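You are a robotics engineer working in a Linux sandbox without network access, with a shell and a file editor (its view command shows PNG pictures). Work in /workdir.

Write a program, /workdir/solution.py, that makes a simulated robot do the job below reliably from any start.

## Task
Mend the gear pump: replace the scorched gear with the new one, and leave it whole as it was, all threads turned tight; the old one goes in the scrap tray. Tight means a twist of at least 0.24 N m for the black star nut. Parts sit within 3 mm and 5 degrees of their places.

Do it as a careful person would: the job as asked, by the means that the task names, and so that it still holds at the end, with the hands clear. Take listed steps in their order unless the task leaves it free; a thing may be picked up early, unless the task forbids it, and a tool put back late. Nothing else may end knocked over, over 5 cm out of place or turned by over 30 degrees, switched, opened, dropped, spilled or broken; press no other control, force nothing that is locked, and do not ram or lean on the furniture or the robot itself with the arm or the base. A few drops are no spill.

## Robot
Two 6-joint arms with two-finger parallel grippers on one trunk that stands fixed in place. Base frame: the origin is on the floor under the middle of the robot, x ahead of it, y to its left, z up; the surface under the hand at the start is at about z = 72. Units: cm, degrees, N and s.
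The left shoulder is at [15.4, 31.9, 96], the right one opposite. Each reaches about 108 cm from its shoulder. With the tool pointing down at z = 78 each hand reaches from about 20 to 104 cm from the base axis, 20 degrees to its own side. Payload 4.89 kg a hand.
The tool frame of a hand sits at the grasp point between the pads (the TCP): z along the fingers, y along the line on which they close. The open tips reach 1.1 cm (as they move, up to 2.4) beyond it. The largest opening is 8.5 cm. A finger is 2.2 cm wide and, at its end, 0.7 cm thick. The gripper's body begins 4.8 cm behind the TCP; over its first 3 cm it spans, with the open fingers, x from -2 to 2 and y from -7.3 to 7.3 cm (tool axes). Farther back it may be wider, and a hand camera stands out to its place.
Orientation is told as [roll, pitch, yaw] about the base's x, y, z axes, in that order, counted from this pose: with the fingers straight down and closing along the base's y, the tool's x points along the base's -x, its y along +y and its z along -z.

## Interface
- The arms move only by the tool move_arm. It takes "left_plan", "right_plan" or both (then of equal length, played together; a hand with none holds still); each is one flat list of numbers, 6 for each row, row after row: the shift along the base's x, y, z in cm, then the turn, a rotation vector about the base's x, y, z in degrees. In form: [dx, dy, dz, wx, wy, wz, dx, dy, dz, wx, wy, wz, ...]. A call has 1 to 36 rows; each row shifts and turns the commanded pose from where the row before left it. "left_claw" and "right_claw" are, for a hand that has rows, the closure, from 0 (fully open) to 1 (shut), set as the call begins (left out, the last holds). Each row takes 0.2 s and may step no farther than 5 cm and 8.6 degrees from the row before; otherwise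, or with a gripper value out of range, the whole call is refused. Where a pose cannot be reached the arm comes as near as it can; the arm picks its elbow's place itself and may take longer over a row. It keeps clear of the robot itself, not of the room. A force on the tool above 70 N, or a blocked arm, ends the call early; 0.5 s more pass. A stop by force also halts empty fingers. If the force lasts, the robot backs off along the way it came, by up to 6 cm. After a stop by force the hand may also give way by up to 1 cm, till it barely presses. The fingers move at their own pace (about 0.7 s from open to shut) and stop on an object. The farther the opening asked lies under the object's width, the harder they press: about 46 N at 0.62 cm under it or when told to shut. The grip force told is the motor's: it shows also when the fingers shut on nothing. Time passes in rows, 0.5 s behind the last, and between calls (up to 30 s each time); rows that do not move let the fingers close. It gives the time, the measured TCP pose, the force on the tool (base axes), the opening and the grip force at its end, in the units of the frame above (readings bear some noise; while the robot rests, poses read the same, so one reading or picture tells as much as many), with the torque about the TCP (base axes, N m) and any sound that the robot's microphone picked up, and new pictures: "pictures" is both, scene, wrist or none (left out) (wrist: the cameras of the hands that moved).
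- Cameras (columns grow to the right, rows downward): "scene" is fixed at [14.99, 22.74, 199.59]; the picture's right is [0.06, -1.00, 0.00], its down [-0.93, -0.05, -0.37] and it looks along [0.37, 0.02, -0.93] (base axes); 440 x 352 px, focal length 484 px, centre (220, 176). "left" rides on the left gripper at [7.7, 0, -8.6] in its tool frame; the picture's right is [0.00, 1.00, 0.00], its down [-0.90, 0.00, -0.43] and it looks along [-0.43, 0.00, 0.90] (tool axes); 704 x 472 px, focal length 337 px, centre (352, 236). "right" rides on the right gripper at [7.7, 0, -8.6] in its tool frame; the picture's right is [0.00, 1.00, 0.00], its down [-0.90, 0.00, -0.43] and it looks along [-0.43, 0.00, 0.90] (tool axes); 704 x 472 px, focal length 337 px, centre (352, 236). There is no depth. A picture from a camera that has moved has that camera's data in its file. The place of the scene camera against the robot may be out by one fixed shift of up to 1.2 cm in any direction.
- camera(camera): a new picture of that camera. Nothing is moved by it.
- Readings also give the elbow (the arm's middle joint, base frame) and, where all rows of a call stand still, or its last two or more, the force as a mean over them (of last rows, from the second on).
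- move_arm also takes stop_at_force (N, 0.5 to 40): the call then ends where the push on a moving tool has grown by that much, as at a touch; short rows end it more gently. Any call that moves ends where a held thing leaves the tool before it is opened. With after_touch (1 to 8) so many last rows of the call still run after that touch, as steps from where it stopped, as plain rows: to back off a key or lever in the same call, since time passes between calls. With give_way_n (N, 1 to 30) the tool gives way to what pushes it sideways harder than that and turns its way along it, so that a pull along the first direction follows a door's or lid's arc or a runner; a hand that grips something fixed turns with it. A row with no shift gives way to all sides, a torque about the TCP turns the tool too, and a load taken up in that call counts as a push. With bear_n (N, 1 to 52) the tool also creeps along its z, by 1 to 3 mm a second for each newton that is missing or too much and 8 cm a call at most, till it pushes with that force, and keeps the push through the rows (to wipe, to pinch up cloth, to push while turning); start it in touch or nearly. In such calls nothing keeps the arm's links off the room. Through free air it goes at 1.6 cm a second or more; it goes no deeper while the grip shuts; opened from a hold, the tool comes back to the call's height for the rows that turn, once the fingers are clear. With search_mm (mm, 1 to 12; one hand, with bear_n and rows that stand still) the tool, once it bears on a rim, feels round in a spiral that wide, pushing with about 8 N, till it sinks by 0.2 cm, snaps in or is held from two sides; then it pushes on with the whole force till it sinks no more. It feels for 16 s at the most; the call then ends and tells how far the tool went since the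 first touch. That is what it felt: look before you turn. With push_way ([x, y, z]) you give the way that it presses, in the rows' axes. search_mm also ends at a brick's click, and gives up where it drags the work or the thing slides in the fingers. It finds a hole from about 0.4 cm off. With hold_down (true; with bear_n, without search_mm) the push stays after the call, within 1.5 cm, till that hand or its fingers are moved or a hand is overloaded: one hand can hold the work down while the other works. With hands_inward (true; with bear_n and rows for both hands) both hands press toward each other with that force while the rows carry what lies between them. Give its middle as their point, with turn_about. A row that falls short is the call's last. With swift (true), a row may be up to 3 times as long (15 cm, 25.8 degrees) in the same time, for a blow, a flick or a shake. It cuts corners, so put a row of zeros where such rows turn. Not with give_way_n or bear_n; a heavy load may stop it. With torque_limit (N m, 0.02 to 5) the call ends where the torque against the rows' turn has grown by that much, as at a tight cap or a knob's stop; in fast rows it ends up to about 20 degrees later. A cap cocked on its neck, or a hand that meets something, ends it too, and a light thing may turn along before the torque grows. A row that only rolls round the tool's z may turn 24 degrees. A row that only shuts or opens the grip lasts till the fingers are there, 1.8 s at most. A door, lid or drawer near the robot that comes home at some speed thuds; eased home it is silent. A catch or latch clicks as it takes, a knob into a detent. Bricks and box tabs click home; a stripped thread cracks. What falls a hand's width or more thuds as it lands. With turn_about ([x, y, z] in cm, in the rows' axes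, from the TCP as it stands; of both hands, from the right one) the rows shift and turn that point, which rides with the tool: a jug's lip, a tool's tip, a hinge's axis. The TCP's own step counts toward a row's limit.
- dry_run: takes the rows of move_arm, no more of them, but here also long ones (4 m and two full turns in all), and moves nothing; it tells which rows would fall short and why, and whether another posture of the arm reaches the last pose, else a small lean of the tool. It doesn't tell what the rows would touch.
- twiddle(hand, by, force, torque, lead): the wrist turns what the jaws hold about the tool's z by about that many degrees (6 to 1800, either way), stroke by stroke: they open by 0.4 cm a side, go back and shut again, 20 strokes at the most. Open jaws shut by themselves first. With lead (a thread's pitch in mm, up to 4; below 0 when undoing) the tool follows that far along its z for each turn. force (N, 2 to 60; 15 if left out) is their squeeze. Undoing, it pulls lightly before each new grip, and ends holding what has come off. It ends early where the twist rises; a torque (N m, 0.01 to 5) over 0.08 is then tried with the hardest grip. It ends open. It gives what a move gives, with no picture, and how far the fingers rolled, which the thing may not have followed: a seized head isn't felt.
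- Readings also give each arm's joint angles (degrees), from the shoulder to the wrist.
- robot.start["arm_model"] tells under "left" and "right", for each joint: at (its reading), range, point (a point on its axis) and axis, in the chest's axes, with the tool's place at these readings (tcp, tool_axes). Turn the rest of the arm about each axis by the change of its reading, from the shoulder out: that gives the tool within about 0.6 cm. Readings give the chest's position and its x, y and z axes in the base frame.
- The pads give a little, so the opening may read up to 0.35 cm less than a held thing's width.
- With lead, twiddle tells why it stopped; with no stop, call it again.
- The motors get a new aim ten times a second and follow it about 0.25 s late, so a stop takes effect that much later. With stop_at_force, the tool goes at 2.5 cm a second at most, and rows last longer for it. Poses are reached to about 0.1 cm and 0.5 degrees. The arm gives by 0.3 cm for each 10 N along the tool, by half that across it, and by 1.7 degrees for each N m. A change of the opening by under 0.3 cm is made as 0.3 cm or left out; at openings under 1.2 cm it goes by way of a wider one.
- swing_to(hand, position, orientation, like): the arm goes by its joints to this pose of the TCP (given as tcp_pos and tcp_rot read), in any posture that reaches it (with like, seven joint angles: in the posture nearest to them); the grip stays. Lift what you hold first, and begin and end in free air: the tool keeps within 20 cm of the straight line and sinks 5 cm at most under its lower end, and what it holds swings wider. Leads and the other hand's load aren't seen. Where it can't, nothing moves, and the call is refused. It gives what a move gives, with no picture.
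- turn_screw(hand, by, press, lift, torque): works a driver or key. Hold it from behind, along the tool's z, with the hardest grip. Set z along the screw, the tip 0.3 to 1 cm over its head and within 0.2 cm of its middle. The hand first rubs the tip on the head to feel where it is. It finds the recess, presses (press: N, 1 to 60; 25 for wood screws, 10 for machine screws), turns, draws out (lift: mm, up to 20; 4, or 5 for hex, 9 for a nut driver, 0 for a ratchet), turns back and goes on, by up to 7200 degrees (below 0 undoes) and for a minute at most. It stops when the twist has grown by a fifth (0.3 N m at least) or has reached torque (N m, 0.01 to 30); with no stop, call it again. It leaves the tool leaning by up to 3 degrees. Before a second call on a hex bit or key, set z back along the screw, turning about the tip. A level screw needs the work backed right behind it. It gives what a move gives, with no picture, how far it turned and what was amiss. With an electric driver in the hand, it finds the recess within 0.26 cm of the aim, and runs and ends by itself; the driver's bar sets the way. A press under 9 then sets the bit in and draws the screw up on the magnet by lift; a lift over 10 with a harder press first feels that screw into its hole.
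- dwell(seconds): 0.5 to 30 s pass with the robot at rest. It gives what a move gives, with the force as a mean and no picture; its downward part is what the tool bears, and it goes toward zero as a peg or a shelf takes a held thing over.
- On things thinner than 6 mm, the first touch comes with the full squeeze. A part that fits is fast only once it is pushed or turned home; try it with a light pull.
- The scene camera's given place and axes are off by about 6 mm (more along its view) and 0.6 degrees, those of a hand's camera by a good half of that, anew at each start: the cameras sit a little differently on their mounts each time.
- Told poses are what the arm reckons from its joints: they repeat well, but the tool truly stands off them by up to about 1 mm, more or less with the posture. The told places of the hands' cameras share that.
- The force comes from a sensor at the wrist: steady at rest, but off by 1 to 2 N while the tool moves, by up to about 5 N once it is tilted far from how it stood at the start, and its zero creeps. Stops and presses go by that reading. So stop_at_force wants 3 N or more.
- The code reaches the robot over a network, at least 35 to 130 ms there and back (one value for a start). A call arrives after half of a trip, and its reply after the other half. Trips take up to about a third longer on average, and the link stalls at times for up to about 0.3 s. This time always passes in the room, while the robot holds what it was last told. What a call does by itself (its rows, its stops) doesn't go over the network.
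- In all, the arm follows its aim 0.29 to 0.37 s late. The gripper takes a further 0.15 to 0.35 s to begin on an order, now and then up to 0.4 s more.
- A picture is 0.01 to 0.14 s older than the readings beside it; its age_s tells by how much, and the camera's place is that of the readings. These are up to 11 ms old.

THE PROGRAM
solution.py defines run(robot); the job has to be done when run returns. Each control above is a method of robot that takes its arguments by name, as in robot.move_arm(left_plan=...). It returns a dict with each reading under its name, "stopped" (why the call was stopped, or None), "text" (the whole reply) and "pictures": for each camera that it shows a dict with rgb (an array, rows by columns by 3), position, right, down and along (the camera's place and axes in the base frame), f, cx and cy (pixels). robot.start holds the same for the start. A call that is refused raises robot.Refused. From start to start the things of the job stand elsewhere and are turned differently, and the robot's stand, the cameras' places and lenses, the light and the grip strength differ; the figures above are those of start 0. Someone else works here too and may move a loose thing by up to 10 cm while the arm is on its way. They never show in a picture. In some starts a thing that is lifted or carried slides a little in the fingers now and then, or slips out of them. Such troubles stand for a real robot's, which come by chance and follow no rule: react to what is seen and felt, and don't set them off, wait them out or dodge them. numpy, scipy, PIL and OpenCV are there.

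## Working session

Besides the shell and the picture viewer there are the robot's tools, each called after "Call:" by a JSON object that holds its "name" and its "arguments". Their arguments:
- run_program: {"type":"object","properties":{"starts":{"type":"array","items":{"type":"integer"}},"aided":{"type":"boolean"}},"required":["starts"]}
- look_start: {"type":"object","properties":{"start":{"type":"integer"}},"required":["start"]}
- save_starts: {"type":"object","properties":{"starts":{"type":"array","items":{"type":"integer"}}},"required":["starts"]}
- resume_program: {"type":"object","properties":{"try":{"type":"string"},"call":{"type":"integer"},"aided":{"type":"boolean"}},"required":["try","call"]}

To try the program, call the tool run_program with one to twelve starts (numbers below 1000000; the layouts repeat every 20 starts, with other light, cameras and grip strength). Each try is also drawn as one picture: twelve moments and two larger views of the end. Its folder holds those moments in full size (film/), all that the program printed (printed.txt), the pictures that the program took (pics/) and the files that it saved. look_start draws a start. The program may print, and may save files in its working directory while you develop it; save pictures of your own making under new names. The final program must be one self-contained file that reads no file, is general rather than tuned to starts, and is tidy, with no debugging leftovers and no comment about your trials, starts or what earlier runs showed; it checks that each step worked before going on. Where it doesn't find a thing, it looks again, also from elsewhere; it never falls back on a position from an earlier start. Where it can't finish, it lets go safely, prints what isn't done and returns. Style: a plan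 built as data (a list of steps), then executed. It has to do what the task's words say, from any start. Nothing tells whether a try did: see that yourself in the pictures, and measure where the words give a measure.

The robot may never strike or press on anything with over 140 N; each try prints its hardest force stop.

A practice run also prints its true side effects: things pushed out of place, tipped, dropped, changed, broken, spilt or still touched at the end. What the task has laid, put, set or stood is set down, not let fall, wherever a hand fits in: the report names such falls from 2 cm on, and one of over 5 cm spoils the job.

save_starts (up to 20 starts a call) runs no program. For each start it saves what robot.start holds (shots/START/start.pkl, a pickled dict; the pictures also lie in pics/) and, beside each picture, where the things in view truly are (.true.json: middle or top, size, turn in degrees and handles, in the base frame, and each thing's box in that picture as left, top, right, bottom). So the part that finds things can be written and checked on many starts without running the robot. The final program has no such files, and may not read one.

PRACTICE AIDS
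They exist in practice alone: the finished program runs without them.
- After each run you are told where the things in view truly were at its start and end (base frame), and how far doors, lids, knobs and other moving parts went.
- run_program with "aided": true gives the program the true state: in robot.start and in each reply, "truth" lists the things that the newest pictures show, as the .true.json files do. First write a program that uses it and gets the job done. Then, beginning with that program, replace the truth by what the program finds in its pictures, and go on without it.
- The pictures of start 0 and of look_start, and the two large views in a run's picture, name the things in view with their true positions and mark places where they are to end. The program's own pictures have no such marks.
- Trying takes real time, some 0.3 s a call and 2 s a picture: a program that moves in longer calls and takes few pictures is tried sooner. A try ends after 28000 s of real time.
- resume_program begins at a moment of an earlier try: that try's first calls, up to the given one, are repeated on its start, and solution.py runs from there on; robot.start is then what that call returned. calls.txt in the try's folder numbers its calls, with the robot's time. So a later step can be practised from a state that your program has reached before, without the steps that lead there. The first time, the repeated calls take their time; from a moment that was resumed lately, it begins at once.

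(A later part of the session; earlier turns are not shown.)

```bash
cd /workdir && cat src/p2_vision.py src/p3_arm.py
```

```text
# ---------------------------------------------------------------- seeing


class View:
    """A picture of the hand camera. The mount is that camera's error of place (cm) and turn (degrees)."""

    def __init__(self, picture, mount, hand, gap):
        self.rgb = np.asarray(picture["rgb"], np.float32)
        self.smooth = cv2.GaussianBlur(self.rgb, (0, 0), 0.7)
        self.focal = picture["f"]
        self.centre = np.array([picture["cx"], picture["cy"]]) - 0.5
        self.told = np.eye(4)
        self.told[:3] = np.column_stack([picture[key] for key in ("right", "down", "along", "position")])
        self.hand = hand
        self.screens = [(finger_solids(gap), hand)]  # solids that hide things, with their pose
        self.set_mount(mount)

    def set_mount(self, mount):
        self.camera = self.told @ pose(mount[:3], mount[3:])
        self.inverse = np.linalg.inv(self.camera)

    def project(self, points):
        q = moved(self.inverse, points)
        return self.centre + self.focal * q[..., :2] / np.maximum(q[..., 2:], 0.1)

    def on_plane(self, pixels, z):
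        """Where the rays of these pixels meet the height z."""
        pixels = np.atleast_2d(pixels)
        rays = np.c_[(pixels - self.centre) / self.focal, np.ones(len(pixels))] @ self.camera[:3, :3].T
        eye = self.camera[:3, 3]
        return eye + rays * ((z - eye[2]) / np.minimum(rays[:, 2], -1e-3))[:, None]

    def sees(self, points):
        """Which points lie in the picture and behind none of the screens."""
        pixels = self.project(points)
        seen = (pixels > 4).all(axis=1) & (pixels < np.array(self.rgb.shape[1::-1]) - 5).all(axis=1)
        for solids, frame in self.screens:
            back = np.linalg.inv(frame)
            seen &= ~hidden(moved(back, points), moved(back, self.camera[:3, 3]), solids)
        return seen

    def colours(self, pixels):
        pixels = np.asarray(pixels, np.float32)
        flat = pixels.reshape(len(pixels), -1, 2)
        picked = cv2.remap(self.smooth, flat[..., 0], flat[..., 1], cv2.INTER_LINEAR, borderMode=cv2.BORDER_REPLICATE)
        return picked.reshape(*pixels.shape[:-1], 3)

    def edges(self, shape, where, reach):
        """For the visible points of a shape: index, normal, nearest edge within reach (px) and its weight."""
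        points = moved(where, shape.points)
        index = np.flatnonzero(self.sees(points) & shape.shown(where, self.camera[:3, 3]))
        if len(index) == 0:
            return index, np.zeros((0, 2)), np.zeros((0, 2)), np.zeros(0)
        pixels = self.project(points[index])
        along = self.project(points[index] + 0.02 * shape.along[index] @ where[:3, :3].T) - pixels
        along /= np.linalg.norm(along, axis=1)[:, None] + 1e-9
        normal = np.c_[along[:, 1], -along[:, 0]]
        steps = np.arange(-reach - 1.5, reach + 1.51, 0.5)
        patch = self.colours(pixels[:, None, None] + steps[None, :, None, None] * normal[:, None, None]
                             + np.array([-1.5, 0, 1.5])[None, None, :, None] * along[:, None, None])
        profile = patch.mean(axis=2)
        slope = np.linalg.norm(profile[:, 2:] - profile[:, :-2], axis=2)
        before, at, after = slope[:, :-2], slope[:, 1:-1], slope[:, 2:]
        contrast = at / (profile[:, 2:-2].mean(axis=2) + 40)
        across = np.linalg.norm(np.diff(patch[:, 2:-2], axis=2), axis=3).mean(axis=2) / 1.5
        strength = np.where((at >= before) & (at > after), contrast ** 2 / (contrast ** 2 + 0.06 ** 2), 0)
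        strength /= 1 + (across / (0.5 * at + 1e-6)) ** 4
        offsets = steps[2:-2]
        best = (np.arange(len(index)), np.argmax(strength * np.exp(-0.5 * (offsets / reach) ** 2), axis=1))
        bend = np.minimum(before[best] - 2 * at[best] + after[best], -1e-6)
        shift = offsets[best[1]] + np.clip(0.25 * (before[best] - after[best]) / bend, -0.25, 0.25)
        return index, normal, pixels + shift[:, None] * normal, strength[best]

    def agreement(self, shape, where):
        """How well the picture bears out a shape at a pose: 0 to 1, and the share of it that is in sight."""
        index, normal, found, weight = self.edges(shape, where, 2.0)
        if len(index) < 12:
            return 0.0, 0.0
        miss = ((self.project(moved(where, shape.points[index])) - found) * normal).sum(axis=1)
        return float(np.mean(weight * np.exp(-0.5 * (miss / 0.9) ** 2))), len(index) / np.count_nonzero(~shape.hem)


def refine(layout, guess, spread, reaches=(5, 3, 2, 1.5)):
    """Fit parameters to edges. layout(parameters) lists (view, shape, pose)."""
    guess, spread = np.array(guess, float), np.array(spread, float)
    x = guess.copy()
    for reach in reaches:
        matches = [view.edges(shape, where, reach) for view, shape, where in layout(x)]
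        weight = np.concatenate([match[3] for match in matches])

        def misses(parameters):
            return np.concatenate([
                ((view.project(moved(where, shape.points[index])) - found) * normal).sum(axis=1)
                for (view, shape, where), (index, normal, found, _) in zip(layout(parameters), matches)])

        miss = misses(x)
        slopes = np.column_stack([(misses(x + nudge) - miss) / 1e-3 for nudge in np.eye(len(x)) * 1e-3])
        change = np.zeros(len(x))
        for _ in range(6):
            trust = weight / (1 + ((miss + slopes @ change) / (0.35 * reach)) ** 2) ** 2
            change = -np.linalg.solve((slopes.T * trust) @ slopes + np.diag(spread ** -2),
                                      (slopes.T * trust) @ miss + (x - guess) / spread ** 2)
        x += change
    return x


def search(view, shape, near, radius, yaws, cell=0.1, keep=3):
    """The best few poses of an upright shape within a radius of the pose near, turned by the yaws from it."""
    shown = shape.shown(near, view.camera[:3, 3])
    size = int(np.linalg.norm(shape.points[:, :2], axis=1).max() / cell) + 2
    half = size + int(radius / cell)
    gx, gy = np.meshgrid(*[np.arange(-half, half + 1) * cell] * 2)
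    distance = np.linalg.norm(view.camera[:3, 3] - near[:3, 3])
    blurred = cv2.GaussianBlur(view.rgb, (0, 0), max(0.6, 0.5 * cell * view.focal / distance))
    scores = 0
    for z in np.unique(shape.points[shown, 2]):
        plane = moved(near, np.dstack([gx, gy, np.full_like(gx, z)]))
        pixels = view.project(plane).astype(np.float32)
        flat = cv2.remap(blurred, pixels[..., 0], pixels[..., 1], cv2.INTER_LINEAR, borderMode=cv2.BORDER_REPLICATE)
        slope = (cv2.Sobel(flat, -1, 1, 0) + 1j * cv2.Sobel(flat, -1, 0, 1)) / (flat.mean(axis=2, keepdims=True) + 40)
        field = (slope ** 2).sum(axis=2)
        field /= np.abs(field) + 0.5
        coarse = plane[::4, ::4]
        free = view.sees(coarse.reshape(-1, 3)).reshape(coarse.shape[:2]).astype(np.float32)
        field *= cv2.resize(free, field.shape)
        field = cv2.GaussianBlur(np.dstack([field.real, field.imag]).astype(np.float32), (0, 0), 0.7)
        level = shown & (shape.points[:, 2] == z)
        maps = []
        for yaw in yaws:
            turn = np.exp(1j * np.radians(yaw))
            spots = (shape.points[level, 0] + 1j * shape.points[level, 1]) * turn / cell
            normals = -((shape.along[level, 0] + 1j * shape.along[level, 1]) * turn) ** 2
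            stamp = np.zeros((2 * size + 1, 2 * size + 1, 2), np.float32)
            np.add.at(stamp, (np.rint(spots.imag).astype(int) + size, np.rint(spots.real).astype(int) + size),
                      np.c_[normals.real, normals.imag])
            maps.append(cv2.matchTemplate(field, stamp, cv2.TM_CCORR))
        scores = scores + np.array(maps)
    best, poses = scores.max(axis=0), []
    for _ in range(keep):
        row, column = np.unravel_index(np.argmax(best), best.shape)
        yaw = yaws[np.argmax(scores[:, row, column])]
        poses.append(near @ upright((column - half + size) * cell, (row - half + size) * cell, 0, yaw))
        cv2.circle(best, (int(column), int(row)), 4, -1e9, -1)
    return poses


def locate(view, shape, near, radius, turn=180.0, cell=0.1):
    """Find an upright shape within a radius (cm) and a turn (degrees) of a pose: its pose and the agreement."""
    turn = min(turn, shape.period / 2)
    size = np.linalg.norm(shape.points[:, :2], axis=1).max()
    yaws = np.linspace(-turn, turn, 2 * int(np.ceil(np.radians(turn) * size / (2 * cell))) + 1)
    best = (near, 0.0)
    for start in search(view, shape, near, radius, yaws, cell):
        x = refine(lambda x: [(view, shape, start @ upright(x[0], x[1], 0, x[2]))],
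                   (0, 0, 0), (cell, cell, 3), (3, 2, 1.5))
        found = start @ upright(x[0], x[1], 0, x[2])
        score, share = view.agreement(shape, found)
        score *= min(1.0, share / 0.4)
        if score > best[1]:
            best = (found, score)
    return best


def locate_in_hand(view, shape, expected):
    """The pose of the held thing in the hand's frame, and the agreement. It may have slid or tipped between the pads."""
    pads, flat = upright(0, 0, -1.7), shape.period == 180
    spins, sure = (0.3, 0.72) if flat else (5.0, 0.55)

    def shifted(start, x):
        return pads @ pose(x[:3], (x[3], x[4], 0)) @ np.linalg.inv(pads) @ start @ upright(0, 0, 0, x[5])

    def settle(start, *spreads):
        for spread in spreads:
            start = shifted(start, refine(lambda x, start=start: [(view, shape, view.hand @ shifted(start, x))],
                                          np.zeros(6), spread, (4, 3, 2, 1.5)))
        return start, view.agreement(shape, view.hand @ start)[0]

    if shape is NUT:
        expected = np.linalg.inv(view.hand) @ locate(view, shape, view.hand @ expected, 0.15, cell=0.06)[0]
    best = still = settle(expected, (0.1, 0.05, 0.1, 0.2, 2, spins) if flat else (0.1, 0.05, 0.005, 0.03, 0.1, spins))
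    starts = [(slide, tip) for slide in (0.4, 0, -0.4, -0.8, -1.2, -1.6) for tip in (0, 6, -6, 14, -14, 24, -24)]
    for slide, tip in sorted(starts, key=lambda start: abs(start[0] + 0.2) + abs(start[1]) / 8)[:24]:
        if best[1] > sure:
            break
        near = view.hand @ shifted(expected, (0, 0, slide, 0, tip, 0))
        found, _ = locate(view, shape, near, 1.2, 1 if flat else 180, cell=0.06)
        fit = settle(np.linalg.inv(view.hand) @ found, (0.2, 0.05, 0.2, 0.3, 3, spins), (0.1, 0.03, 0.1, 0.2, 2, spins))
        if fit[1] > max(best[1], still[1] + 0.07) and (flat or np.linalg.norm((fit[0] - still[0])[:3, 3]) > 0.3):
            best = fit
    return best


def edge_maps(view, width):
    """For eight directions, how close each pixel lies to a clear edge that runs that way."""
    rows, columns = np.gradient(view.smooth, axis=(0, 1))
    field = ((columns + 1j * rows) ** 2).sum(axis=2) / (view.smooth.mean(axis=2) + 40) ** 2
    strength = np.abs(field) / (np.abs(field) + 0.05 ** 2)
    disc = cv2.getStructuringElement(cv2.MORPH_ELLIPSE, (width, width))
    maps = np.array([cv2.GaussianBlur(cv2.dilate(np.float32(
        strength * np.exp(-5 - 5 * np.cos(np.angle(field) - k * np.pi / 4))), disc), (0, 0), width / 3) for k in range(8)])
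    return np.pad((maps - 0.6 * maps.mean(axis=0))[:, 1:-1, 1:-1], ((0, 0), (1, 1), (1, 1)), constant_values=0.15)


def rate_poses(views, maps, frame, poses):
    """How well the edge maps bear out a wireframe, at each of many poses."""
    index = np.linspace(0, len(frame.points) - 1, 90).astype(int)
    ends = np.float32([frame.points[index], frame.points[index] + 0.05 * frame.along[index]])
    scores = np.zeros(len(poses))
    for first in range(0, len(poses), 2000):
        for view, layers in zip(views, maps):
            seen = np.float32(view.inverse @ poses[first:first + 2000])
            q = (seen[:, :3, :3] @ ends.reshape(-1, 3).T + seen[:, :3, 3:]).reshape(-1, 3, 2, len(index))
            pixels = q[:, :2] * (view.focal / np.maximum(q[:, 2:], 1))
            step = pixels[:, :, 1] - pixels[:, :, 0]
            way = np.rint(np.arctan2(step[:, 1], step[:, 0]) * (8 / np.pi)).astype(int) % 8
            column, row = (np.clip(pixels[:, k, 0] + (view.centre[k] + 0.5), 0, layers.shape[2 - k] - 1).astype(int)
                           for k in (0, 1))
            shown = frame.facing(-np.einsum("nji,nj->ni", seen[:, :3, :3], seen[:, :3, 3]), index)
            scores[first:first + 2000] += (layers[way, row, column] * shown).sum(axis=1) / (shown.sum(axis=1) + 5)
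    return scores / len(views)


def fit_freely(views, frame, start):
    """Fit all six freedoms of a pose to several views: the pose and the agreement."""
    x = refine(lambda x: [(view, frame, start @ pose(x[:3], x[3:])) for view in views], np.zeros(6), [0.5] * 3 + [6] * 3)
    found = start @ pose(x[:3], x[3:])
    scores, shares = np.array([view.agreement(frame, found) for view in views]).T
    return found, float(scores @ shares / max(shares.sum(), 0.3 * len(views)))


def locate_loose(views, frame, places, possible, rng):
    """Find a part that lies in any attitude near one of many places: random poses climb up the edge maps."""
    poses = np.tile(np.eye(4), (len(places), 1, 1))
    leans = rng.normal(size=(len(places), 3)) * (1, 1, 0) * rng.choice([0, 0.15, 0.5, 1.5], (len(places), 1))
    turns = np.c_[rng.uniform(0, 360, len(places)), rng.choice([0, 0, 0, 90, 180, 180], len(places))]
    poses[:, :3, :3] = (Rotation.from_rotvec(leans) * Rotation.from_euler("ZX", turns, degrees=True)).as_matrix()
    poses[:, :3, 3] = places
    poses[:, 2, 3] -= (poses[:, 2, :3] @ frame.points[::15].T).min(axis=1)
    for width, keep, shake in [(13, 1500, 0.6), (9, 400, 0.4), (5, 120, 0.25), (3, 40, 0.12)]:
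        maps = [edge_maps(view, width) for view in views]
        scores = rate_poses(views, maps, frame, poses)
        order = np.argsort(-scores)[:20 * keep]
        cells = np.rint(np.c_[poses[order, :3, 3] / (2 * shake), poses[order, 2, :3] * 2])
        order = order[np.sort(np.unique(cells, axis=0, return_index=True)[1])]
        order = order[possible(poses[order], 1.5 * shake + 0.2)][:keep]
        poses, scores = poses[order], scores[order]
        for _ in range(40 if len(poses) else 0):
            steps = rng.normal(size=(len(poses), 6)) * shake * (rng.random((len(poses), 6)) < 0.5)
            trial = poses.copy()
            trial[:, :3, :3] = poses[:, :3, :3] @ Rotation.from_rotvec(steps[:, 3:] * (0.4, 0.25, 0.2)).as_matrix()
            trial[:, :3, 3] += steps[:, :3]
            rated = rate_poses(views, maps, frame, trial)
            poses[rated > scores], scores = trial[rated > scores], np.maximum(rated, scores)
    fits = [fit_freely(views, frame, start) for start in poses[np.argsort(-scores)[:10]]]
    return max((fit for fit in fits if possible(fit[0][None], 0.4)[0]), key=lambda fit: fit[1], default=(None, 0.0))


def balanced(view):
    """The picture without its colour cast; most of it shows grey things."""
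    pixels = view.smooth[::4, ::4].reshape(-1, 3) + 1
    return view.smooth / np.median(pixels / pixels.mean(axis=1, keepdims=True), axis=0)


def patches(view, colour, z):
    """The middles of the largest patches of a colour (hue, its leeway, least saturation), at the height z."""
    hue, saturation, value = cv2.split(cv2.cvtColor(balanced(view).astype(np.float32) / 255, cv2.COLOR_RGB2HSV))
    mask = (np.abs(wrap(hue - colour[0])) < colour[1]) & (saturation > colour[2]) & (value > 0.1)
    mask = cv2.morphologyEx(mask.astype(np.uint8), cv2.MORPH_OPEN, np.ones((4, 4), np.uint8))
    _, _, stats, middles = cv2.connectedComponentsWithStats(mask)
    largest = 1 + np.argsort(-stats[1:, cv2.CC_STAT_AREA])[:8]
    return view.on_plane(middles[largest[stats[largest, cv2.CC_STAT_AREA] > 120]], z)


def redness(view, gear):
    """How brown the face of an upright gear is, from about 0 for bare steel."""
    around, back = np.radians(np.arange(0, 360, 36)), np.linalg.inv(gear)
    points = moved(gear, [(r * np.cos(a), r * np.sin(a), 2.4) for a in around for r in (1.0, 1.25, 1.5)])
    points = points[view.sees(points) & ~hidden(moved(back, points), moved(back, view.camera[:3, 3]), GEAR.solids)]
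    if len(points) == 0:
        return 0.0
    columns, rows = np.rint(view.project(points)).astype(int).T
    red, _, blue = balanced(view)[rows, columns].T
    return float(np.median((red - blue) / (red + blue + 10)))


class Bench:
    """A map of where the bench top is bare, and of the free air in front of it."""

    CELL, HALF = 0.25, 160

    def __init__(self, middle, views):
        self.corner = middle[:2] - self.CELL * self.HALF
        gx, gy = np.meshgrid(*[np.arange(2 * self.HALF + 1) * self.CELL] * 2, indexing="ij")
        plane = np.dstack([gx + self.corner[0], gy + self.corner[1], np.full_like(gx, middle[2])])
        close = np.linalg.norm(plane - middle, axis=2) < 22
        bare = np.zeros(gx.shape, bool)
        for view in views:
            seen = view.sees(plane.reshape(-1, 3)).reshape(gx.shape)
            if (seen & close).sum() < 1000:
                continue
            flat = cv2.GaussianBlur(view.colours(view.project(plane)), (0, 0), 1.0) + 15
            bright = flat.mean(axis=2)
            tint = flat / bright[..., None]
            steep = np.hypot(*np.gradient(bright)) / bright
            level = bright / np.median(bright[seen & close])
            odd = np.linalg.norm(tint - np.median(tint[seen & close], axis=0), axis=2)
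            plain = (seen & (steep < 0.035) & (odd < 0.08) & (level > 0.5) & (level < 1.7)).astype(np.uint8)
            count, labels = cv2.connectedComponents(cv2.morphologyEx(plain, cv2.MORPH_OPEN, np.ones((9, 9), np.uint8)))
            if count > 1:
                bare |= labels == 1 + np.argmax(np.bincount(labels[close], minlength=count)[1:])
        self.bare = cv2.morphologyEx(bare.astype(np.uint8), cv2.MORPH_CLOSE, np.ones((4, 4), np.uint8)) > 0
        self.open = self.bare | ((np.cumsum(self.bare, axis=0) == 0) & self.bare.any(axis=0))

    def cells(self, points):
        return tuple(np.clip(np.rint((points[:, :2] - self.corner) / self.CELL).astype(int), 0, 2 * self.HALF).T)

    def is_bare(self, points):
        return self.bare[self.cells(points)]

    def is_open(self, points):
        return self.open[self.cells(points)]


# ---------------------------------------------------------------- moving


class Trouble(Exception):
    """A step did not work out; it may be tried again."""


class Arm:
    """One arm. It keeps track of the commanded pose, from which the robot counts its rows."""

    WIDEST = 8.5
    ROLL_RANGE = 160.0
    SHOULDER = (15.4, 31.9)  # of the left arm; close under it, the hand would meet the trunk

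    def __init__(self, robot, side):
        self.robot, self.side, self.reply = robot, side, robot.start
        self.place = self.turn = None
        self.adopt()

    def read(self, key):
        return np.array(self.reply[f"{self.side}_{key}"], float)

    @property
    def hand(self):
        """The measured pose of the TCP, with z pointing up while the fingers point down."""
        return pose(self.read("tcp_pos"), self.read("tcp_rot"))

    @property
    def gap(self):
        return float(self.read("finger_gap"))

    @property
    def yaw_range(self):
        """The yaws between which the wrist can roll while the fingers point down."""
        shoulder = self.read("joint angles")[0]
        return -self.ROLL_RANGE - shoulder, self.ROLL_RANGE - shoulder

    def adopt(self):
        """Count from the measured pose from now on."""
        self.place, self.turn = self.read("tcp_pos"), self.read("tcp_rot")
        joints = self.read("joint angles")
        wound = joints[6] - joints[0]
        self.turn[2] = wound + wrap(self.turn[2] - wound)

    def play(self, rows, gap=None, **options):
        """Play rows; returns why they were stopped, or None."""
        if gap is not None:
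            options[f"{self.side}_claw"] = float(1 - gap / self.WIDEST)
        for first in range(0, len(rows), 36):
            options[f"{self.side}_plan"] = [float(value) for value in np.ravel(rows[first:first + 36])]
            try:
                self.reply = self.robot.move_arm(**options)
            except self.robot.Refused as refusal:
                self.adopt()
                raise Trouble(f"a move was refused ({refusal})") from refusal
            if self.reply["stopped"]:
                self.adopt()
                break
        return self.reply["stopped"]

    def rows_to(self, place, turn, step, angle):
        """Straight rows to a pose. The last one is short, which makes the arm land exactly."""
        shift, swing = place - self.place, turn - self.turn
        count = int(max(1, np.ceil(np.linalg.norm(shift) / step), np.ceil(np.linalg.norm(swing) / angle)))
        shares = list(np.linspace(0, 1, count + 1))
        long = max(np.linalg.norm(shift) / 0.3, np.linalg.norm(swing) / 1.5) / count
        if long > 1.6:
            shares.insert(-1, 1 - 1 / (count * long))
        turns = Rotation.from_euler("xyz", [self.turn + share * swing for share in shares], degrees=True)
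        return np.c_[np.outer(np.diff(shares), shift), (turns[1:] * turns[:-1].inv()).as_rotvec(degrees=True)]

    def move(self, place=None, turn=None, step=4.0, angle=7.5, **options):
        """Move to a pose; returns why the move was stopped, or None."""
        place = self.place if place is None else np.array(place, float)
        turn = self.turn if turn is None else np.array(turn, float)
        rows = self.rows_to(place, turn, step, angle)
        self.place, self.turn = place, turn
        return self.play(rows, **options)

    def go(self, place=None, turn=None, **options):
        """Move through free air, and check the arrival."""
        stopped = self.move(place, turn, **options)
        if stopped:
            raise Trouble(f"a move was stopped ({stopped})")
        if np.linalg.norm(self.read("tcp_pos") - self.place) > 1.5:
            self.adopt()
            raise Trouble("a pose is out of reach")

    def land(self, place, turn):
        """Come to a pose by a short slanting step, which the arm follows best, and correct what is left."""
        for _ in range(3):
            self.go(np.add(place, (0.22, 0.22, 0.1)), turn, step=2.0)
            self.go(place, turn)
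            off, skew = self.read("tcp_pos") - place, wrap(self.read("tcp_rot") - turn)
            if np.abs(off[:2]).max() < 0.045 and np.abs(skew).max() < 0.45:
                break
            self.place = self.place + off * (0.7, 0.7, 0)
            self.turn = self.turn + np.where(np.abs(skew) < 0.45, 0, 0.7 * skew)

    def feel(self, place, force, step=0.3):
        """Go gently to a place; returns whether something was touched on the way."""
        turn = self.turn
        touched = bool(self.move(place, step=step, stop_at_force=force))
        self.turn = turn
        return touched

    def lower(self, z, force, step=0.2):
        """Go straight down to a height; returns whether something was touched on the way."""
        x, y, _ = self.place
        touched = self.feel((x, y, z), force, step)
        self.place[:2] = x, y
        return touched

    def roll(self, yaw, lead=0.0, angle=20.0, **options):
        """Roll the upright hand to a yaw while following a thread; returns why it was stopped, or None."""
        by = yaw - self.turn[2]
        count = int(max(1, np.ceil(abs(by) / angle)))
        self.place, self.turn = self.place + (0, 0, lead * by / 360), self.turn + (0, 0, by)
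        return self.play([(0, 0, lead * by / 360 / count, 0, 0, by / count)] * count, **options)

    def set_gap(self, gap):
        self.play([np.zeros(6)], gap)

    def reaches(self, hand):
        """Whether the arm can come down to a pose of the hand."""
        swing = Rotation.from_matrix(hand[:3, :3] @ pose(self.place, self.turn)[:3, :3].T).as_rotvec(degrees=True)
        rows = [*(hand[:3, 3] + (0, 0, 12) - self.place), *swing, 0, 0, -13, 0, 0, 0, -2, 0, 0, 0, 0, 0]
        return (np.linalg.norm(hand[:2, 3] - self.SHOULDER) > 19
                and "short" not in self.robot.dry_run(**{f"{self.side}_plan": [float(x) for x in rows]})["text"])
```

```bash
cd /workdir && sed -n 1,380p src/p4_job.py
```

```text
# ---------------------------------------------------------------- the job

BENCH_Z = 72.0  # about; the pictures of the pump give the exact height
GOOD = 0.5  # agreement from which a large thing counts as seen
BLUE, RED, WOOD = (215, 22, 0.28), (0, 14, 0.4), (30, 16, 0.16)
IN_HOLDER, IN_TRAY = upright(0, 0, 1.0), upright(0, 0, 0.4)
PITCH = 0.125  # of the studs' thread
SEATED_TWIST, TIGHT_TWIST, PROOF_TWIST = 0.25, 0.5, 0.34
REST = (30, -62, 106)  # of the right hand
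LOOKOUTS = [(38, 22, 112), (38, 2, 112), (38, 42, 112), (52, 22, 112), (30, 12, 108)]
CALIBRATION_VIEWS = [((0, 0, 20), (0, 0, 0)), ((0, 3, 16), (0, 25, 0)), ((0, -2, 16), (0, -15, 0)),
                     ((0, 0, 16), (0, 0, 90)), ((0, 0, 16), (0, 0, -90))]
SURVEY_VIEWS = [((-4, 14, 34), (0, 15, 0)), ((-4, -14, 34), (0, 15, 0)), ((2, 0, 36), (0, 25, 0))]
GEAR_VIEWS = [(0, 0, -90), (0, 0, 0), (0, 15, 0)]
PROBES = [(0, 0), (0, 0), *[(r * np.cos(a), r * np.sin(a)) for r, count in ((0.11, 6), (0.22, 10))
                            for a in np.linspace(0, 2 * np.pi, count, endpoint=False)]]


@dataclass
class Part:
    """A thing that is handled."""
    name: str
    shape: Shape
    frame: Wireframe
    size: tuple  # half its length, half its width, its height
    width: float  # between the pads
    opening: float  # of the jaws around it
    waist: float  # height of the middle of the faces that the pads hold
    grasp: float  # height of the TCP
    seat: np.ndarray = None  # its pose on the pump
    entry: float = 0.0  # height above the seat at which it first meets the pump
    place: np.ndarray = None  # its pose when last seen; None while that is unknown
    spot: np.ndarray = None  # the pose that is kept free for it on the bench

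    @property
    def flat(self):
        return self.shape.period == 180

    @property
    def good(self):
        """The agreement from which it counts as seen."""
        return 0.55 if self.flat else 0.42

    @property
    def solid(self):
        return (0, 0, *self.size[:2], 0.6, 0, self.size[2])

    @property
    def level(self):
        return tilt_of(self.place) < 0.2


@dataclass
class Grasp:
    """A way to take a part. Only from a plain one can it be fitted; after any other it is put down first."""
    hand: np.ndarray
    opening: float
    width: float
    plain: bool = False
    rest: np.ndarray = None  # how the part is put down, counted from its spot
    yaw: float = 0.0  # of the hand as it does so


def all_parts():
    nut = (NUT, LOOSE_NUT, (1.7, 1.7, 2.1), 3.25, 4.6, 1.5, 3.2)
    gear = (GEAR, LOOSE_GEAR, (1.9, 1.9, 5.0), 1.2, 3.5, 3.7, 5.2)
    cover = (COVER, LOOSE_COVER, (5.8, 2.6, 2.6), 5.2, 7.4, 1.1, 2.6)
    plate = (PLATE, LOOSE_PLATE, (6.0, 2.9, 0.8), 5.8, 7.4, 0.4, 2.15)
    return {part.name: part for part in (
        Part("wear plate", *plate, upright(0, 0, PLATE_Z), STUD_Z - PLATE_Z),
        Part("cover", *cover, upright(0, 0, COVER_Z), STUD_Z - COVER_Z),
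        Part("first nut", *nut, upright(-STUD_X, 0, NUT_Z), 1.3),
        Part("second nut", *nut, upright(STUD_X, 0, NUT_Z), 1.3),
        Part("scorched gear", *gear),
        Part("new gear", *gear, entry=PLATE_Z - GEAR_Z))}


class Scene:
    """What is known of the bench and the things on it, and where that leaves room for the hand."""

    def __init__(self, arm):
        self.arm = arm
        self.parts = all_parts()
        self.bench_z = BENCH_Z
        self.pump = self.tray = self.holder = self.bench = None
        self.strangers = []  # poses at which something unseen was met

    def obstacles(self, but=None, spots=False):
        """Pose and solid of every known thing but one part, and on request of the spots that are kept free."""
        things = [(self.pump, [BASE, *BODY, *STUDS, *SHAFTS]), (self.tray, TRAY_WALLS), (self.holder, HOLDER.solids[:1])]
        for part in self.parts.values():
            if part is not but:
                things += [(part.place, [part.solid]), (part.spot if spots else None, [part.solid])]
        things += [(where, [post(0, 4, 0, 3)]) for where in self.strangers if spots]
        return [(where, solid) for where, solids in things if where is not None for solid in solids]

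    def clearance(self, part, points, spots=False):
        """How far each point is from the nearest known thing but this part."""
        return np.min([distance_to(solid, moved(np.linalg.inv(where), points))
                       for where, solid in self.obstacles(part, spots)], axis=0)

    def highest(self, but):
        return max(moved(where, cloud(solid, 99))[:, 2].max() for where, solid in self.obstacles(but))

    def over_unknown(self, points):
        """Whether any of these points stands over something other than bare bench or a known thing."""
        doubtful = points[~self.bench.is_open(points)] * (1, 1, 0) + (0, 0, self.bench_z + 0.4)
        return bool((self.clearance(None, doubtful) > 4).any())

    def could_lie(self, part, poses, slack):
        """Which of many poses keep a part out of the bench and of the solid things. It may be threaded on posts."""
        rim = part.frame.points[part.frame.rim][::10]
        points = (rim @ poses[:, :3, :3].transpose(0, 2, 1) + poses[:, None, :3, 3]).reshape(-1, 3)
        apart = np.minimum(self.clearance(part, points), points[:, 2] - self.bench_z).reshape(len(poses), len(rim))
        return apart.min(axis=1) > -slack

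    def levelled(self, part, found):
        """A fitted pose, made exact if the part stands level on the bench or on its seat."""
        if part.shape is PLATE and found[2, 2] < 0:
            found = found @ pose((0, 0, part.size[2]), (180, 0, 0))
        for height in [0] if part.seat is None else [0, part.seat[2, 3]]:
            if tilt_of(found) < (3 if part.flat else 8) and abs(found[2, 3] - self.bench_z - height) < 0.28:
                return upright(*found[:2, 3], self.bench_z + height, turn_of(found)[2])
        return found

    def on_pump(self, part):
        x, y, z = moved(np.linalg.inv(self.pump) @ part.place, (0, 0, part.waist))
        return abs(x) < 7 and abs(y) < 4 and z > 5

    def off_seat(self, part):
        """How far an upright part is beside its seat, and how far above it."""
        shift = part.place[:3, 3] - moved(self.pump, part.seat[:3, 3])
        return (np.linalg.norm(shift[:2]) if part.level else np.inf), shift[2]

    def on_stud(self, part):
        return part.shape is NUT and self.off_seat(part)[0] < 0.4

    def seated(self, part):
        beside, above = self.off_seat(part)
        return beside < 0.25 and abs(above) < 0.3

    def in_tray(self, part):
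        x, y, z = moved(np.linalg.inv(self.tray) @ part.place, (0, 0, part.size[2] / 2))
        return abs(x) < 5.5 and abs(y) < 4 and z < 3.5

    # ---- room for the hand

    def usual_yaw(self, part):
        return 0.0 if part.shape is NUT else wrap(turn_of(self.pump)[2] + 90, 180) - 90

    def is_free(self, part, spot):
        """Whether a pose on the bench is bare, leaves room for the hand, and is within the arm's reach."""
        ground = moved(spot, cloud((0, 0, part.size[0] + 1.5, part.opening / 2 + 1.5, 0, 0.3, 0.3), 0.7))
        if not self.bench.is_bare(ground).all() or self.clearance(part, ground, True).min() < 1.3:
            return False
        hand = spot @ upright(0, 0, part.grasp)
        points = moved(hand, hand_points(part.opening))
        return self.clearance(part, points, True).min() > 1 and not self.over_unknown(points) and self.arm.reaches(hand)

    def keep_spot(self, part):
        """See to it that a part has a free spot: near the pump, and well back from the bench's front edge."""
        if part.spot is not None and self.is_free(part, part.spot):
            return
        shifts = product(range(-30, 31, 2), range(-34, 35, 2))
        for x, y in sorted(shifts, key=lambda shift: np.hypot(*shift) + 1.5 * part.flat * max(0, -4 - shift[0])):
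            part.spot = upright(self.pump[0, 3] + x, self.pump[1, 3] + y, self.bench_z, self.usual_yaw(part))
            if self.is_free(part, part.spot):
                return
        part.spot = None
        raise Trouble(f"there is no room to put the {part.name} down")

    def has_room(self, part, hand, grasp):
        """Whether the hand can come to a pose along its own axis and shut there, touching nothing else."""
        low, high = self.arm.yaw_range
        if tilt_of(hand) > 56 or not low + 10 < turn_of(hand)[2] < high - 10:
            return False
        stages = [(grasp.width, 0), (grasp.opening, 0), (grasp.opening, 2), (grasp.opening, 4)]
        points = moved(hand, np.vstack([hand_points(gap) + (0, 0, back) for gap, back in stages]))
        return points[:, 2].min() > self.bench_z and self.clearance(part, points).min() > 0.1

    def plain_grasp(self, part):
        """The grasp from straight above at the middle of a level part."""
        yaw = usual = self.usual_yaw(part)
        if part.flat:
            yaw += wrap(turn_of(part.place)[2] - usual, 180)
            yaw += 180 * (yaw < self.arm.yaw_range[0] + 10)
        return Grasp(upright(*moved(part.place, (0, 0, part.grasp)), yaw), part.opening, part.width, True, np.eye(4), usual)

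    def is_handy(self, part):
        """Whether a part lies so that it can be taken with the plain grasp."""
        grasp = self.plain_grasp(part)
        return part.level and (not part.flat or self.has_room(part, grasp.hand, grasp))

    def other_grasps(self, part):
        """The ways to take a part that lies askew or hemmed in, the firmest first."""
        lying, width, waist, height = part.place, part.width, part.waist, part.size[2]
        if not part.flat:
            lying = lying @ upright(0, 0, 0, np.degrees(np.arctan2(lying[2, 1], lying[2, 0])))
        across, ranked = lying[:3, 1], []
        if abs(across[2]) > 0.75:
            across, width, waist = lying[:3, 2], height, height / 2
        for y in (across, -across):
            z = np.array([0, 0, 1]) - y[2] * y
            z, base = z / np.linalg.norm(z), np.eye(4)
            base[:3, :3] = np.column_stack([np.cross(y, z), y, z])
            square = wrap(-np.degrees(np.arctan2(lying[:3, 0] @ z, lying[:3, 0] @ base[:3, 0])), 90)
            for lean, along, shallow, play in product((square, 0, 20, -20, 35, -35, 45, -45, 54, -54),
                                                      (0, 1.5, -1.5, 3, -3, 4.5, -4.5) if part.flat else (0,),
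                                                      (0, 0.3, 0.5), (1.8, 0.9)):
                hand = base @ pose((0, 0, 0), (0, lean, 0))
                hand[:3, 3] = moved(lying, (along, 0, waist)) + (part.grasp - waist + shallow * height) * hand[:3, 2]
                grasp = Grasp(hand, width + play, width)
                points = moved(hand, hand_points(grasp.opening))
                own = moved(np.linalg.inv(lying), points)
                if min(distance_to(solid, own).min() for solid in part.shape.solids) > 0.1 and self.has_room(part, hand, grasp):
                    cost = (abs(along) / 2 + abs(lean - square) / 20 + abs(lean) / 45 + 5 * shallow - play / 2
                            + abs(turn_of(hand)[2] - self.usual_yaw(part)) / 180 + 2 * self.over_unknown(points))
                    ranked.append((cost, grasp))
        return [grasp for _, grasp in sorted(ranked, key=lambda entry: entry[0])]

    def choose_grasp(self, part):
        """The plain grasp, or else one that lets the part be put upright on its spot, or at least nearer to upright."""
        if self.is_handy(part):
            return self.plain_grasp(part)
        self.keep_spot(part)
        half, _, height = part.size
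        spins = [upright(0, 0, 0, spin) for spin in range(0, 360, 90)]
        standing = spins[::2] if part.flat else spins
        on_end = [spin @ pose((-side * height / 2, 0, half), (0, 90 * side, 0)) for spin in spins for side in SIDES]
        overturned = [spin @ pose((0, 0, height), (180, 0, 0)) for spin in standing]
        grasps = self.other_grasps(part)
        for rests, grasp in product((standing, on_end, overturned), grasps):
            hands = [(rest, part.spot @ rest @ np.linalg.inv(part.place) @ grasp.hand) for rest in rests]
            for rest, hand in sorted(hands, key=lambda pair: abs(turn_of(pair[1])[2] - turn_of(grasp.hand)[2])):
                if (self.has_room(part, upright(0, 0, 0.3) @ hand, grasp)
                        and not self.over_unknown(moved(hand, hand_points(grasp.opening)))
                        and self.arm.reaches(hand) and self.arm.reaches(grasp.hand)):
                    grasp.rest, grasp.yaw = rest, turn_of(hand)[2]
                    return grasp
        raise Trouble(f"the fingers cannot get at the {part.name}")


class Job(Scene):
    """The looking and handling that the steps are made of, and the steps themselves."""

    def __init__(self, robot):
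        super().__init__(Arm(robot, "left"))
        self.robot = robot
        self.rng = np.random.default_rng(0)
        self.mount = np.zeros(6)
        self.held = self.grasp = self.grip = None  # the part in the hand, how it was taken, and its pose in the hand
        self.aloft = False  # whether the hand alone bears that part

    # ---- looking

    def look(self):
        picture = self.robot.camera(camera="left")["pictures"]["left"]
        view = View(picture, self.mount, self.arm.hand, self.arm.gap)
        if self.bench is not None:
            view.screens.append((BODY, self.pump))
        return view

    def spot_by_colour(self, view, shape, colour, z, radius, near, within):
        """The best match of a shape standing on the bench, among the patches of its colour at a height."""
        fits = [locate(view, shape, upright(x, y, self.bench_z), radius, cell=0.2)
                for x, y, _ in patches(view, colour, self.bench_z + z) if np.hypot(x - near[0], y - near[1]) < within]
        return max(fits, key=lambda fit: fit[1], default=(None, 0.0))

    def find_pump(self):
        for place in LOOKOUTS:
            self.arm.go(place, (0, 10, 0), gap=Arm.WIDEST)
            pump, score = self.spot_by_colour(self.look(), WHOLE_PUMP, BLUE, 0.8, 7, (0, 0), 110)
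            if score > GOOD:
                self.pump = pump
                return
        raise Trouble("the pump is not to be seen")

    def measure_pump(self):
        """See the pump from several sides, and fit its pose together with the camera's mount."""
        self.find_pump()
        views = []
        for shift, turn in CALIBRATION_VIEWS:
            self.arm.go(moved(self.pump, shift), turn)
            views.append(self.look())
            if len(views) == 1:
                self.pump, _ = locate(views[0], WHOLE_PUMP, self.pump, 2.5, 10)

        def layout(x):
            for view in views:
                view.set_mount(x[:6])
            return [(view, WHOLE_PUMP, upright(*x[6:])) for view in views]

        x = refine(layout, [0] * 6 + [*self.pump[:3, 3], turn_of(self.pump)[2]],
                   [0.3] * 3 + [0.35] * 3 + [1, 1, 1, 3], (16, 12, 8, 6, 4, 3, 2, 1.5, 1.5))
        if min(view.agreement(shape, where)[0] for view, shape, where in layout(x)) < GOOD:
            raise Trouble("the views of the pump do not agree")
        self.mount, self.pump, self.bench_z = x[:6], upright(*x[6:]), x[8]
        for part in self.parts.values():
            if part.seat is not None:
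                part.place = self.pump @ part.seat

    def survey(self):
        """Look over the bench, from other places each time, and note where the tray and the holder stand."""
        views, tray, holder = [], (self.tray, GOOD), (self.holder, 0.78)
        middle, stray = self.pump[:3, 3], self.rng.uniform((0, -3, -4), (3, 3, 0))
        for shift, turn in SURVEY_VIEWS:
            self.travel(middle + shift + stray, turn, gap=Arm.WIDEST)
            views.append(self.look())
            tray = max(tray, self.spot_by_colour(views[-1], TRAY, RED, 2.0, 4, middle, 40), key=lambda fit: fit[1])
            holder = max(holder, self.spot_by_colour(views[-1], HOLDER, WOOD, 1.8, 3, middle, 40), key=lambda fit: fit[1])
        self.tray, self.holder = tray[0], holder[0]
        return views

    def map_bench(self):
        """Map the bare bench, and choose a spot on it for each part that has to come off."""
        self.bench = Bench(self.pump[:3, 3], self.survey())
        if self.tray is None or self.holder is None:
            raise Trouble("the tray or the gear's holder is not to be seen")
        self.parts["new gear"].place = self.holder @ IN_HOLDER
        for part in self.parts.values():
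            if part.seat is not None:
                self.keep_spot(part)

    def find_tray(self):
        for shift, pitch in [((2, 0, 27), 5), ((2, 0, 30), 22), ((-4, -8, 30), 15)]:
            self.travel(self.tray[:3, 3] + shift, (0, pitch, 0))
            tray, score = self.spot_by_colour(self.look(), TRAY, RED, 2.0, 4, self.tray[:3, 3], 20)
            if score > GOOD:
                self.tray = tray
                return
        raise Trouble("the scrap tray is not to be seen")

    def inspect_gears(self):
        """Tell which gear in the open pump is the scorched one."""
        for turn in GEAR_VIEWS:
            self.travel(moved(self.pump, (0, 0, 16)), turn)
            view = self.look()
            seats = [upright(side * SHAFT_X, 0, GEAR_Z) for side in SIDES]
            fits = [locate(view, GEAR, self.pump @ seat, 0.3) for seat in seats]
            brown = [redness(view, where) for where, _ in fits]
            if min(score for _, score in fits) > self.parts["scorched gear"].good and abs(brown[0] - brown[1]) > 0.06:
                scorched = int(np.argmax(brown))
                self.parts["scorched gear"].place = fits[scorched][0]
                self.parts["new gear"].seat = seats[scorched]
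                return
        raise Trouble("the scorched gear cannot be told from the other")

    def inspect_pocket(self):
        """See that the pocket is empty, and how the new gear has to be turned to mesh with the other."""
        gear = self.parts["new gear"]
        x = gear.seat[0, 3]
        for turn in GEAR_VIEWS:
            self.travel(moved(self.pump, (0, 0, 16)), turn)
            view = self.look()
            other, score = locate(view, GEAR, self.pump @ upright(-x, 0, GEAR_Z), 0.3)
            if score > GOOD and view.agreement(OPEN_PUMP, self.pump)[0] > GOOD:
                gear.seat = upright(x, 0, GEAR_Z, GEAR.period / 2 - turn_of(np.linalg.inv(self.pump) @ other)[2])
                return
        raise Trouble("the drive gear is not to be seen")

    def see_nut(self, nut):
        """Note how high a nut stands on its stud; returns whether it is there."""
        view, seat, rise = self.look(), self.pump @ nut.seat, 0.4
        eye = view.camera[:3, 3]
        for radius in (1.0, 0.3):
            found, score = locate(view, NUT, seat @ upright(0, 0, rise), radius)
            ray = moved(found, (0, 0, 2.1)) - eye
            rise = eye[2] + ray[2] * ((seat[:2, 3] - eye[:2]) @ ray[:2]) / (ray[:2] @ ray[:2]) - 2.1 - seat[2, 3]
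        if score > nut.good:
            nut.place = upright(*moved(seat, (0, 0, rise)), turn_of(found)[2])
        return score > nut.good

    def look_down_on(self, part):
        """Hover over a level part with open jaws and note where exactly it is; returns whether it is there."""
        hand = self.plain_grasp(part).hand
        self.travel(hand[:3, 3] + (0, 0, 6), turn_of(hand), gap=part.opening)
        if self.on_stud(part):
            return self.see_nut(part)
        found, score = locate(self.look(), part.shape, part.place, 2.0, 15 if part.flat else 180)
        if score > part.good + 0.07:
```

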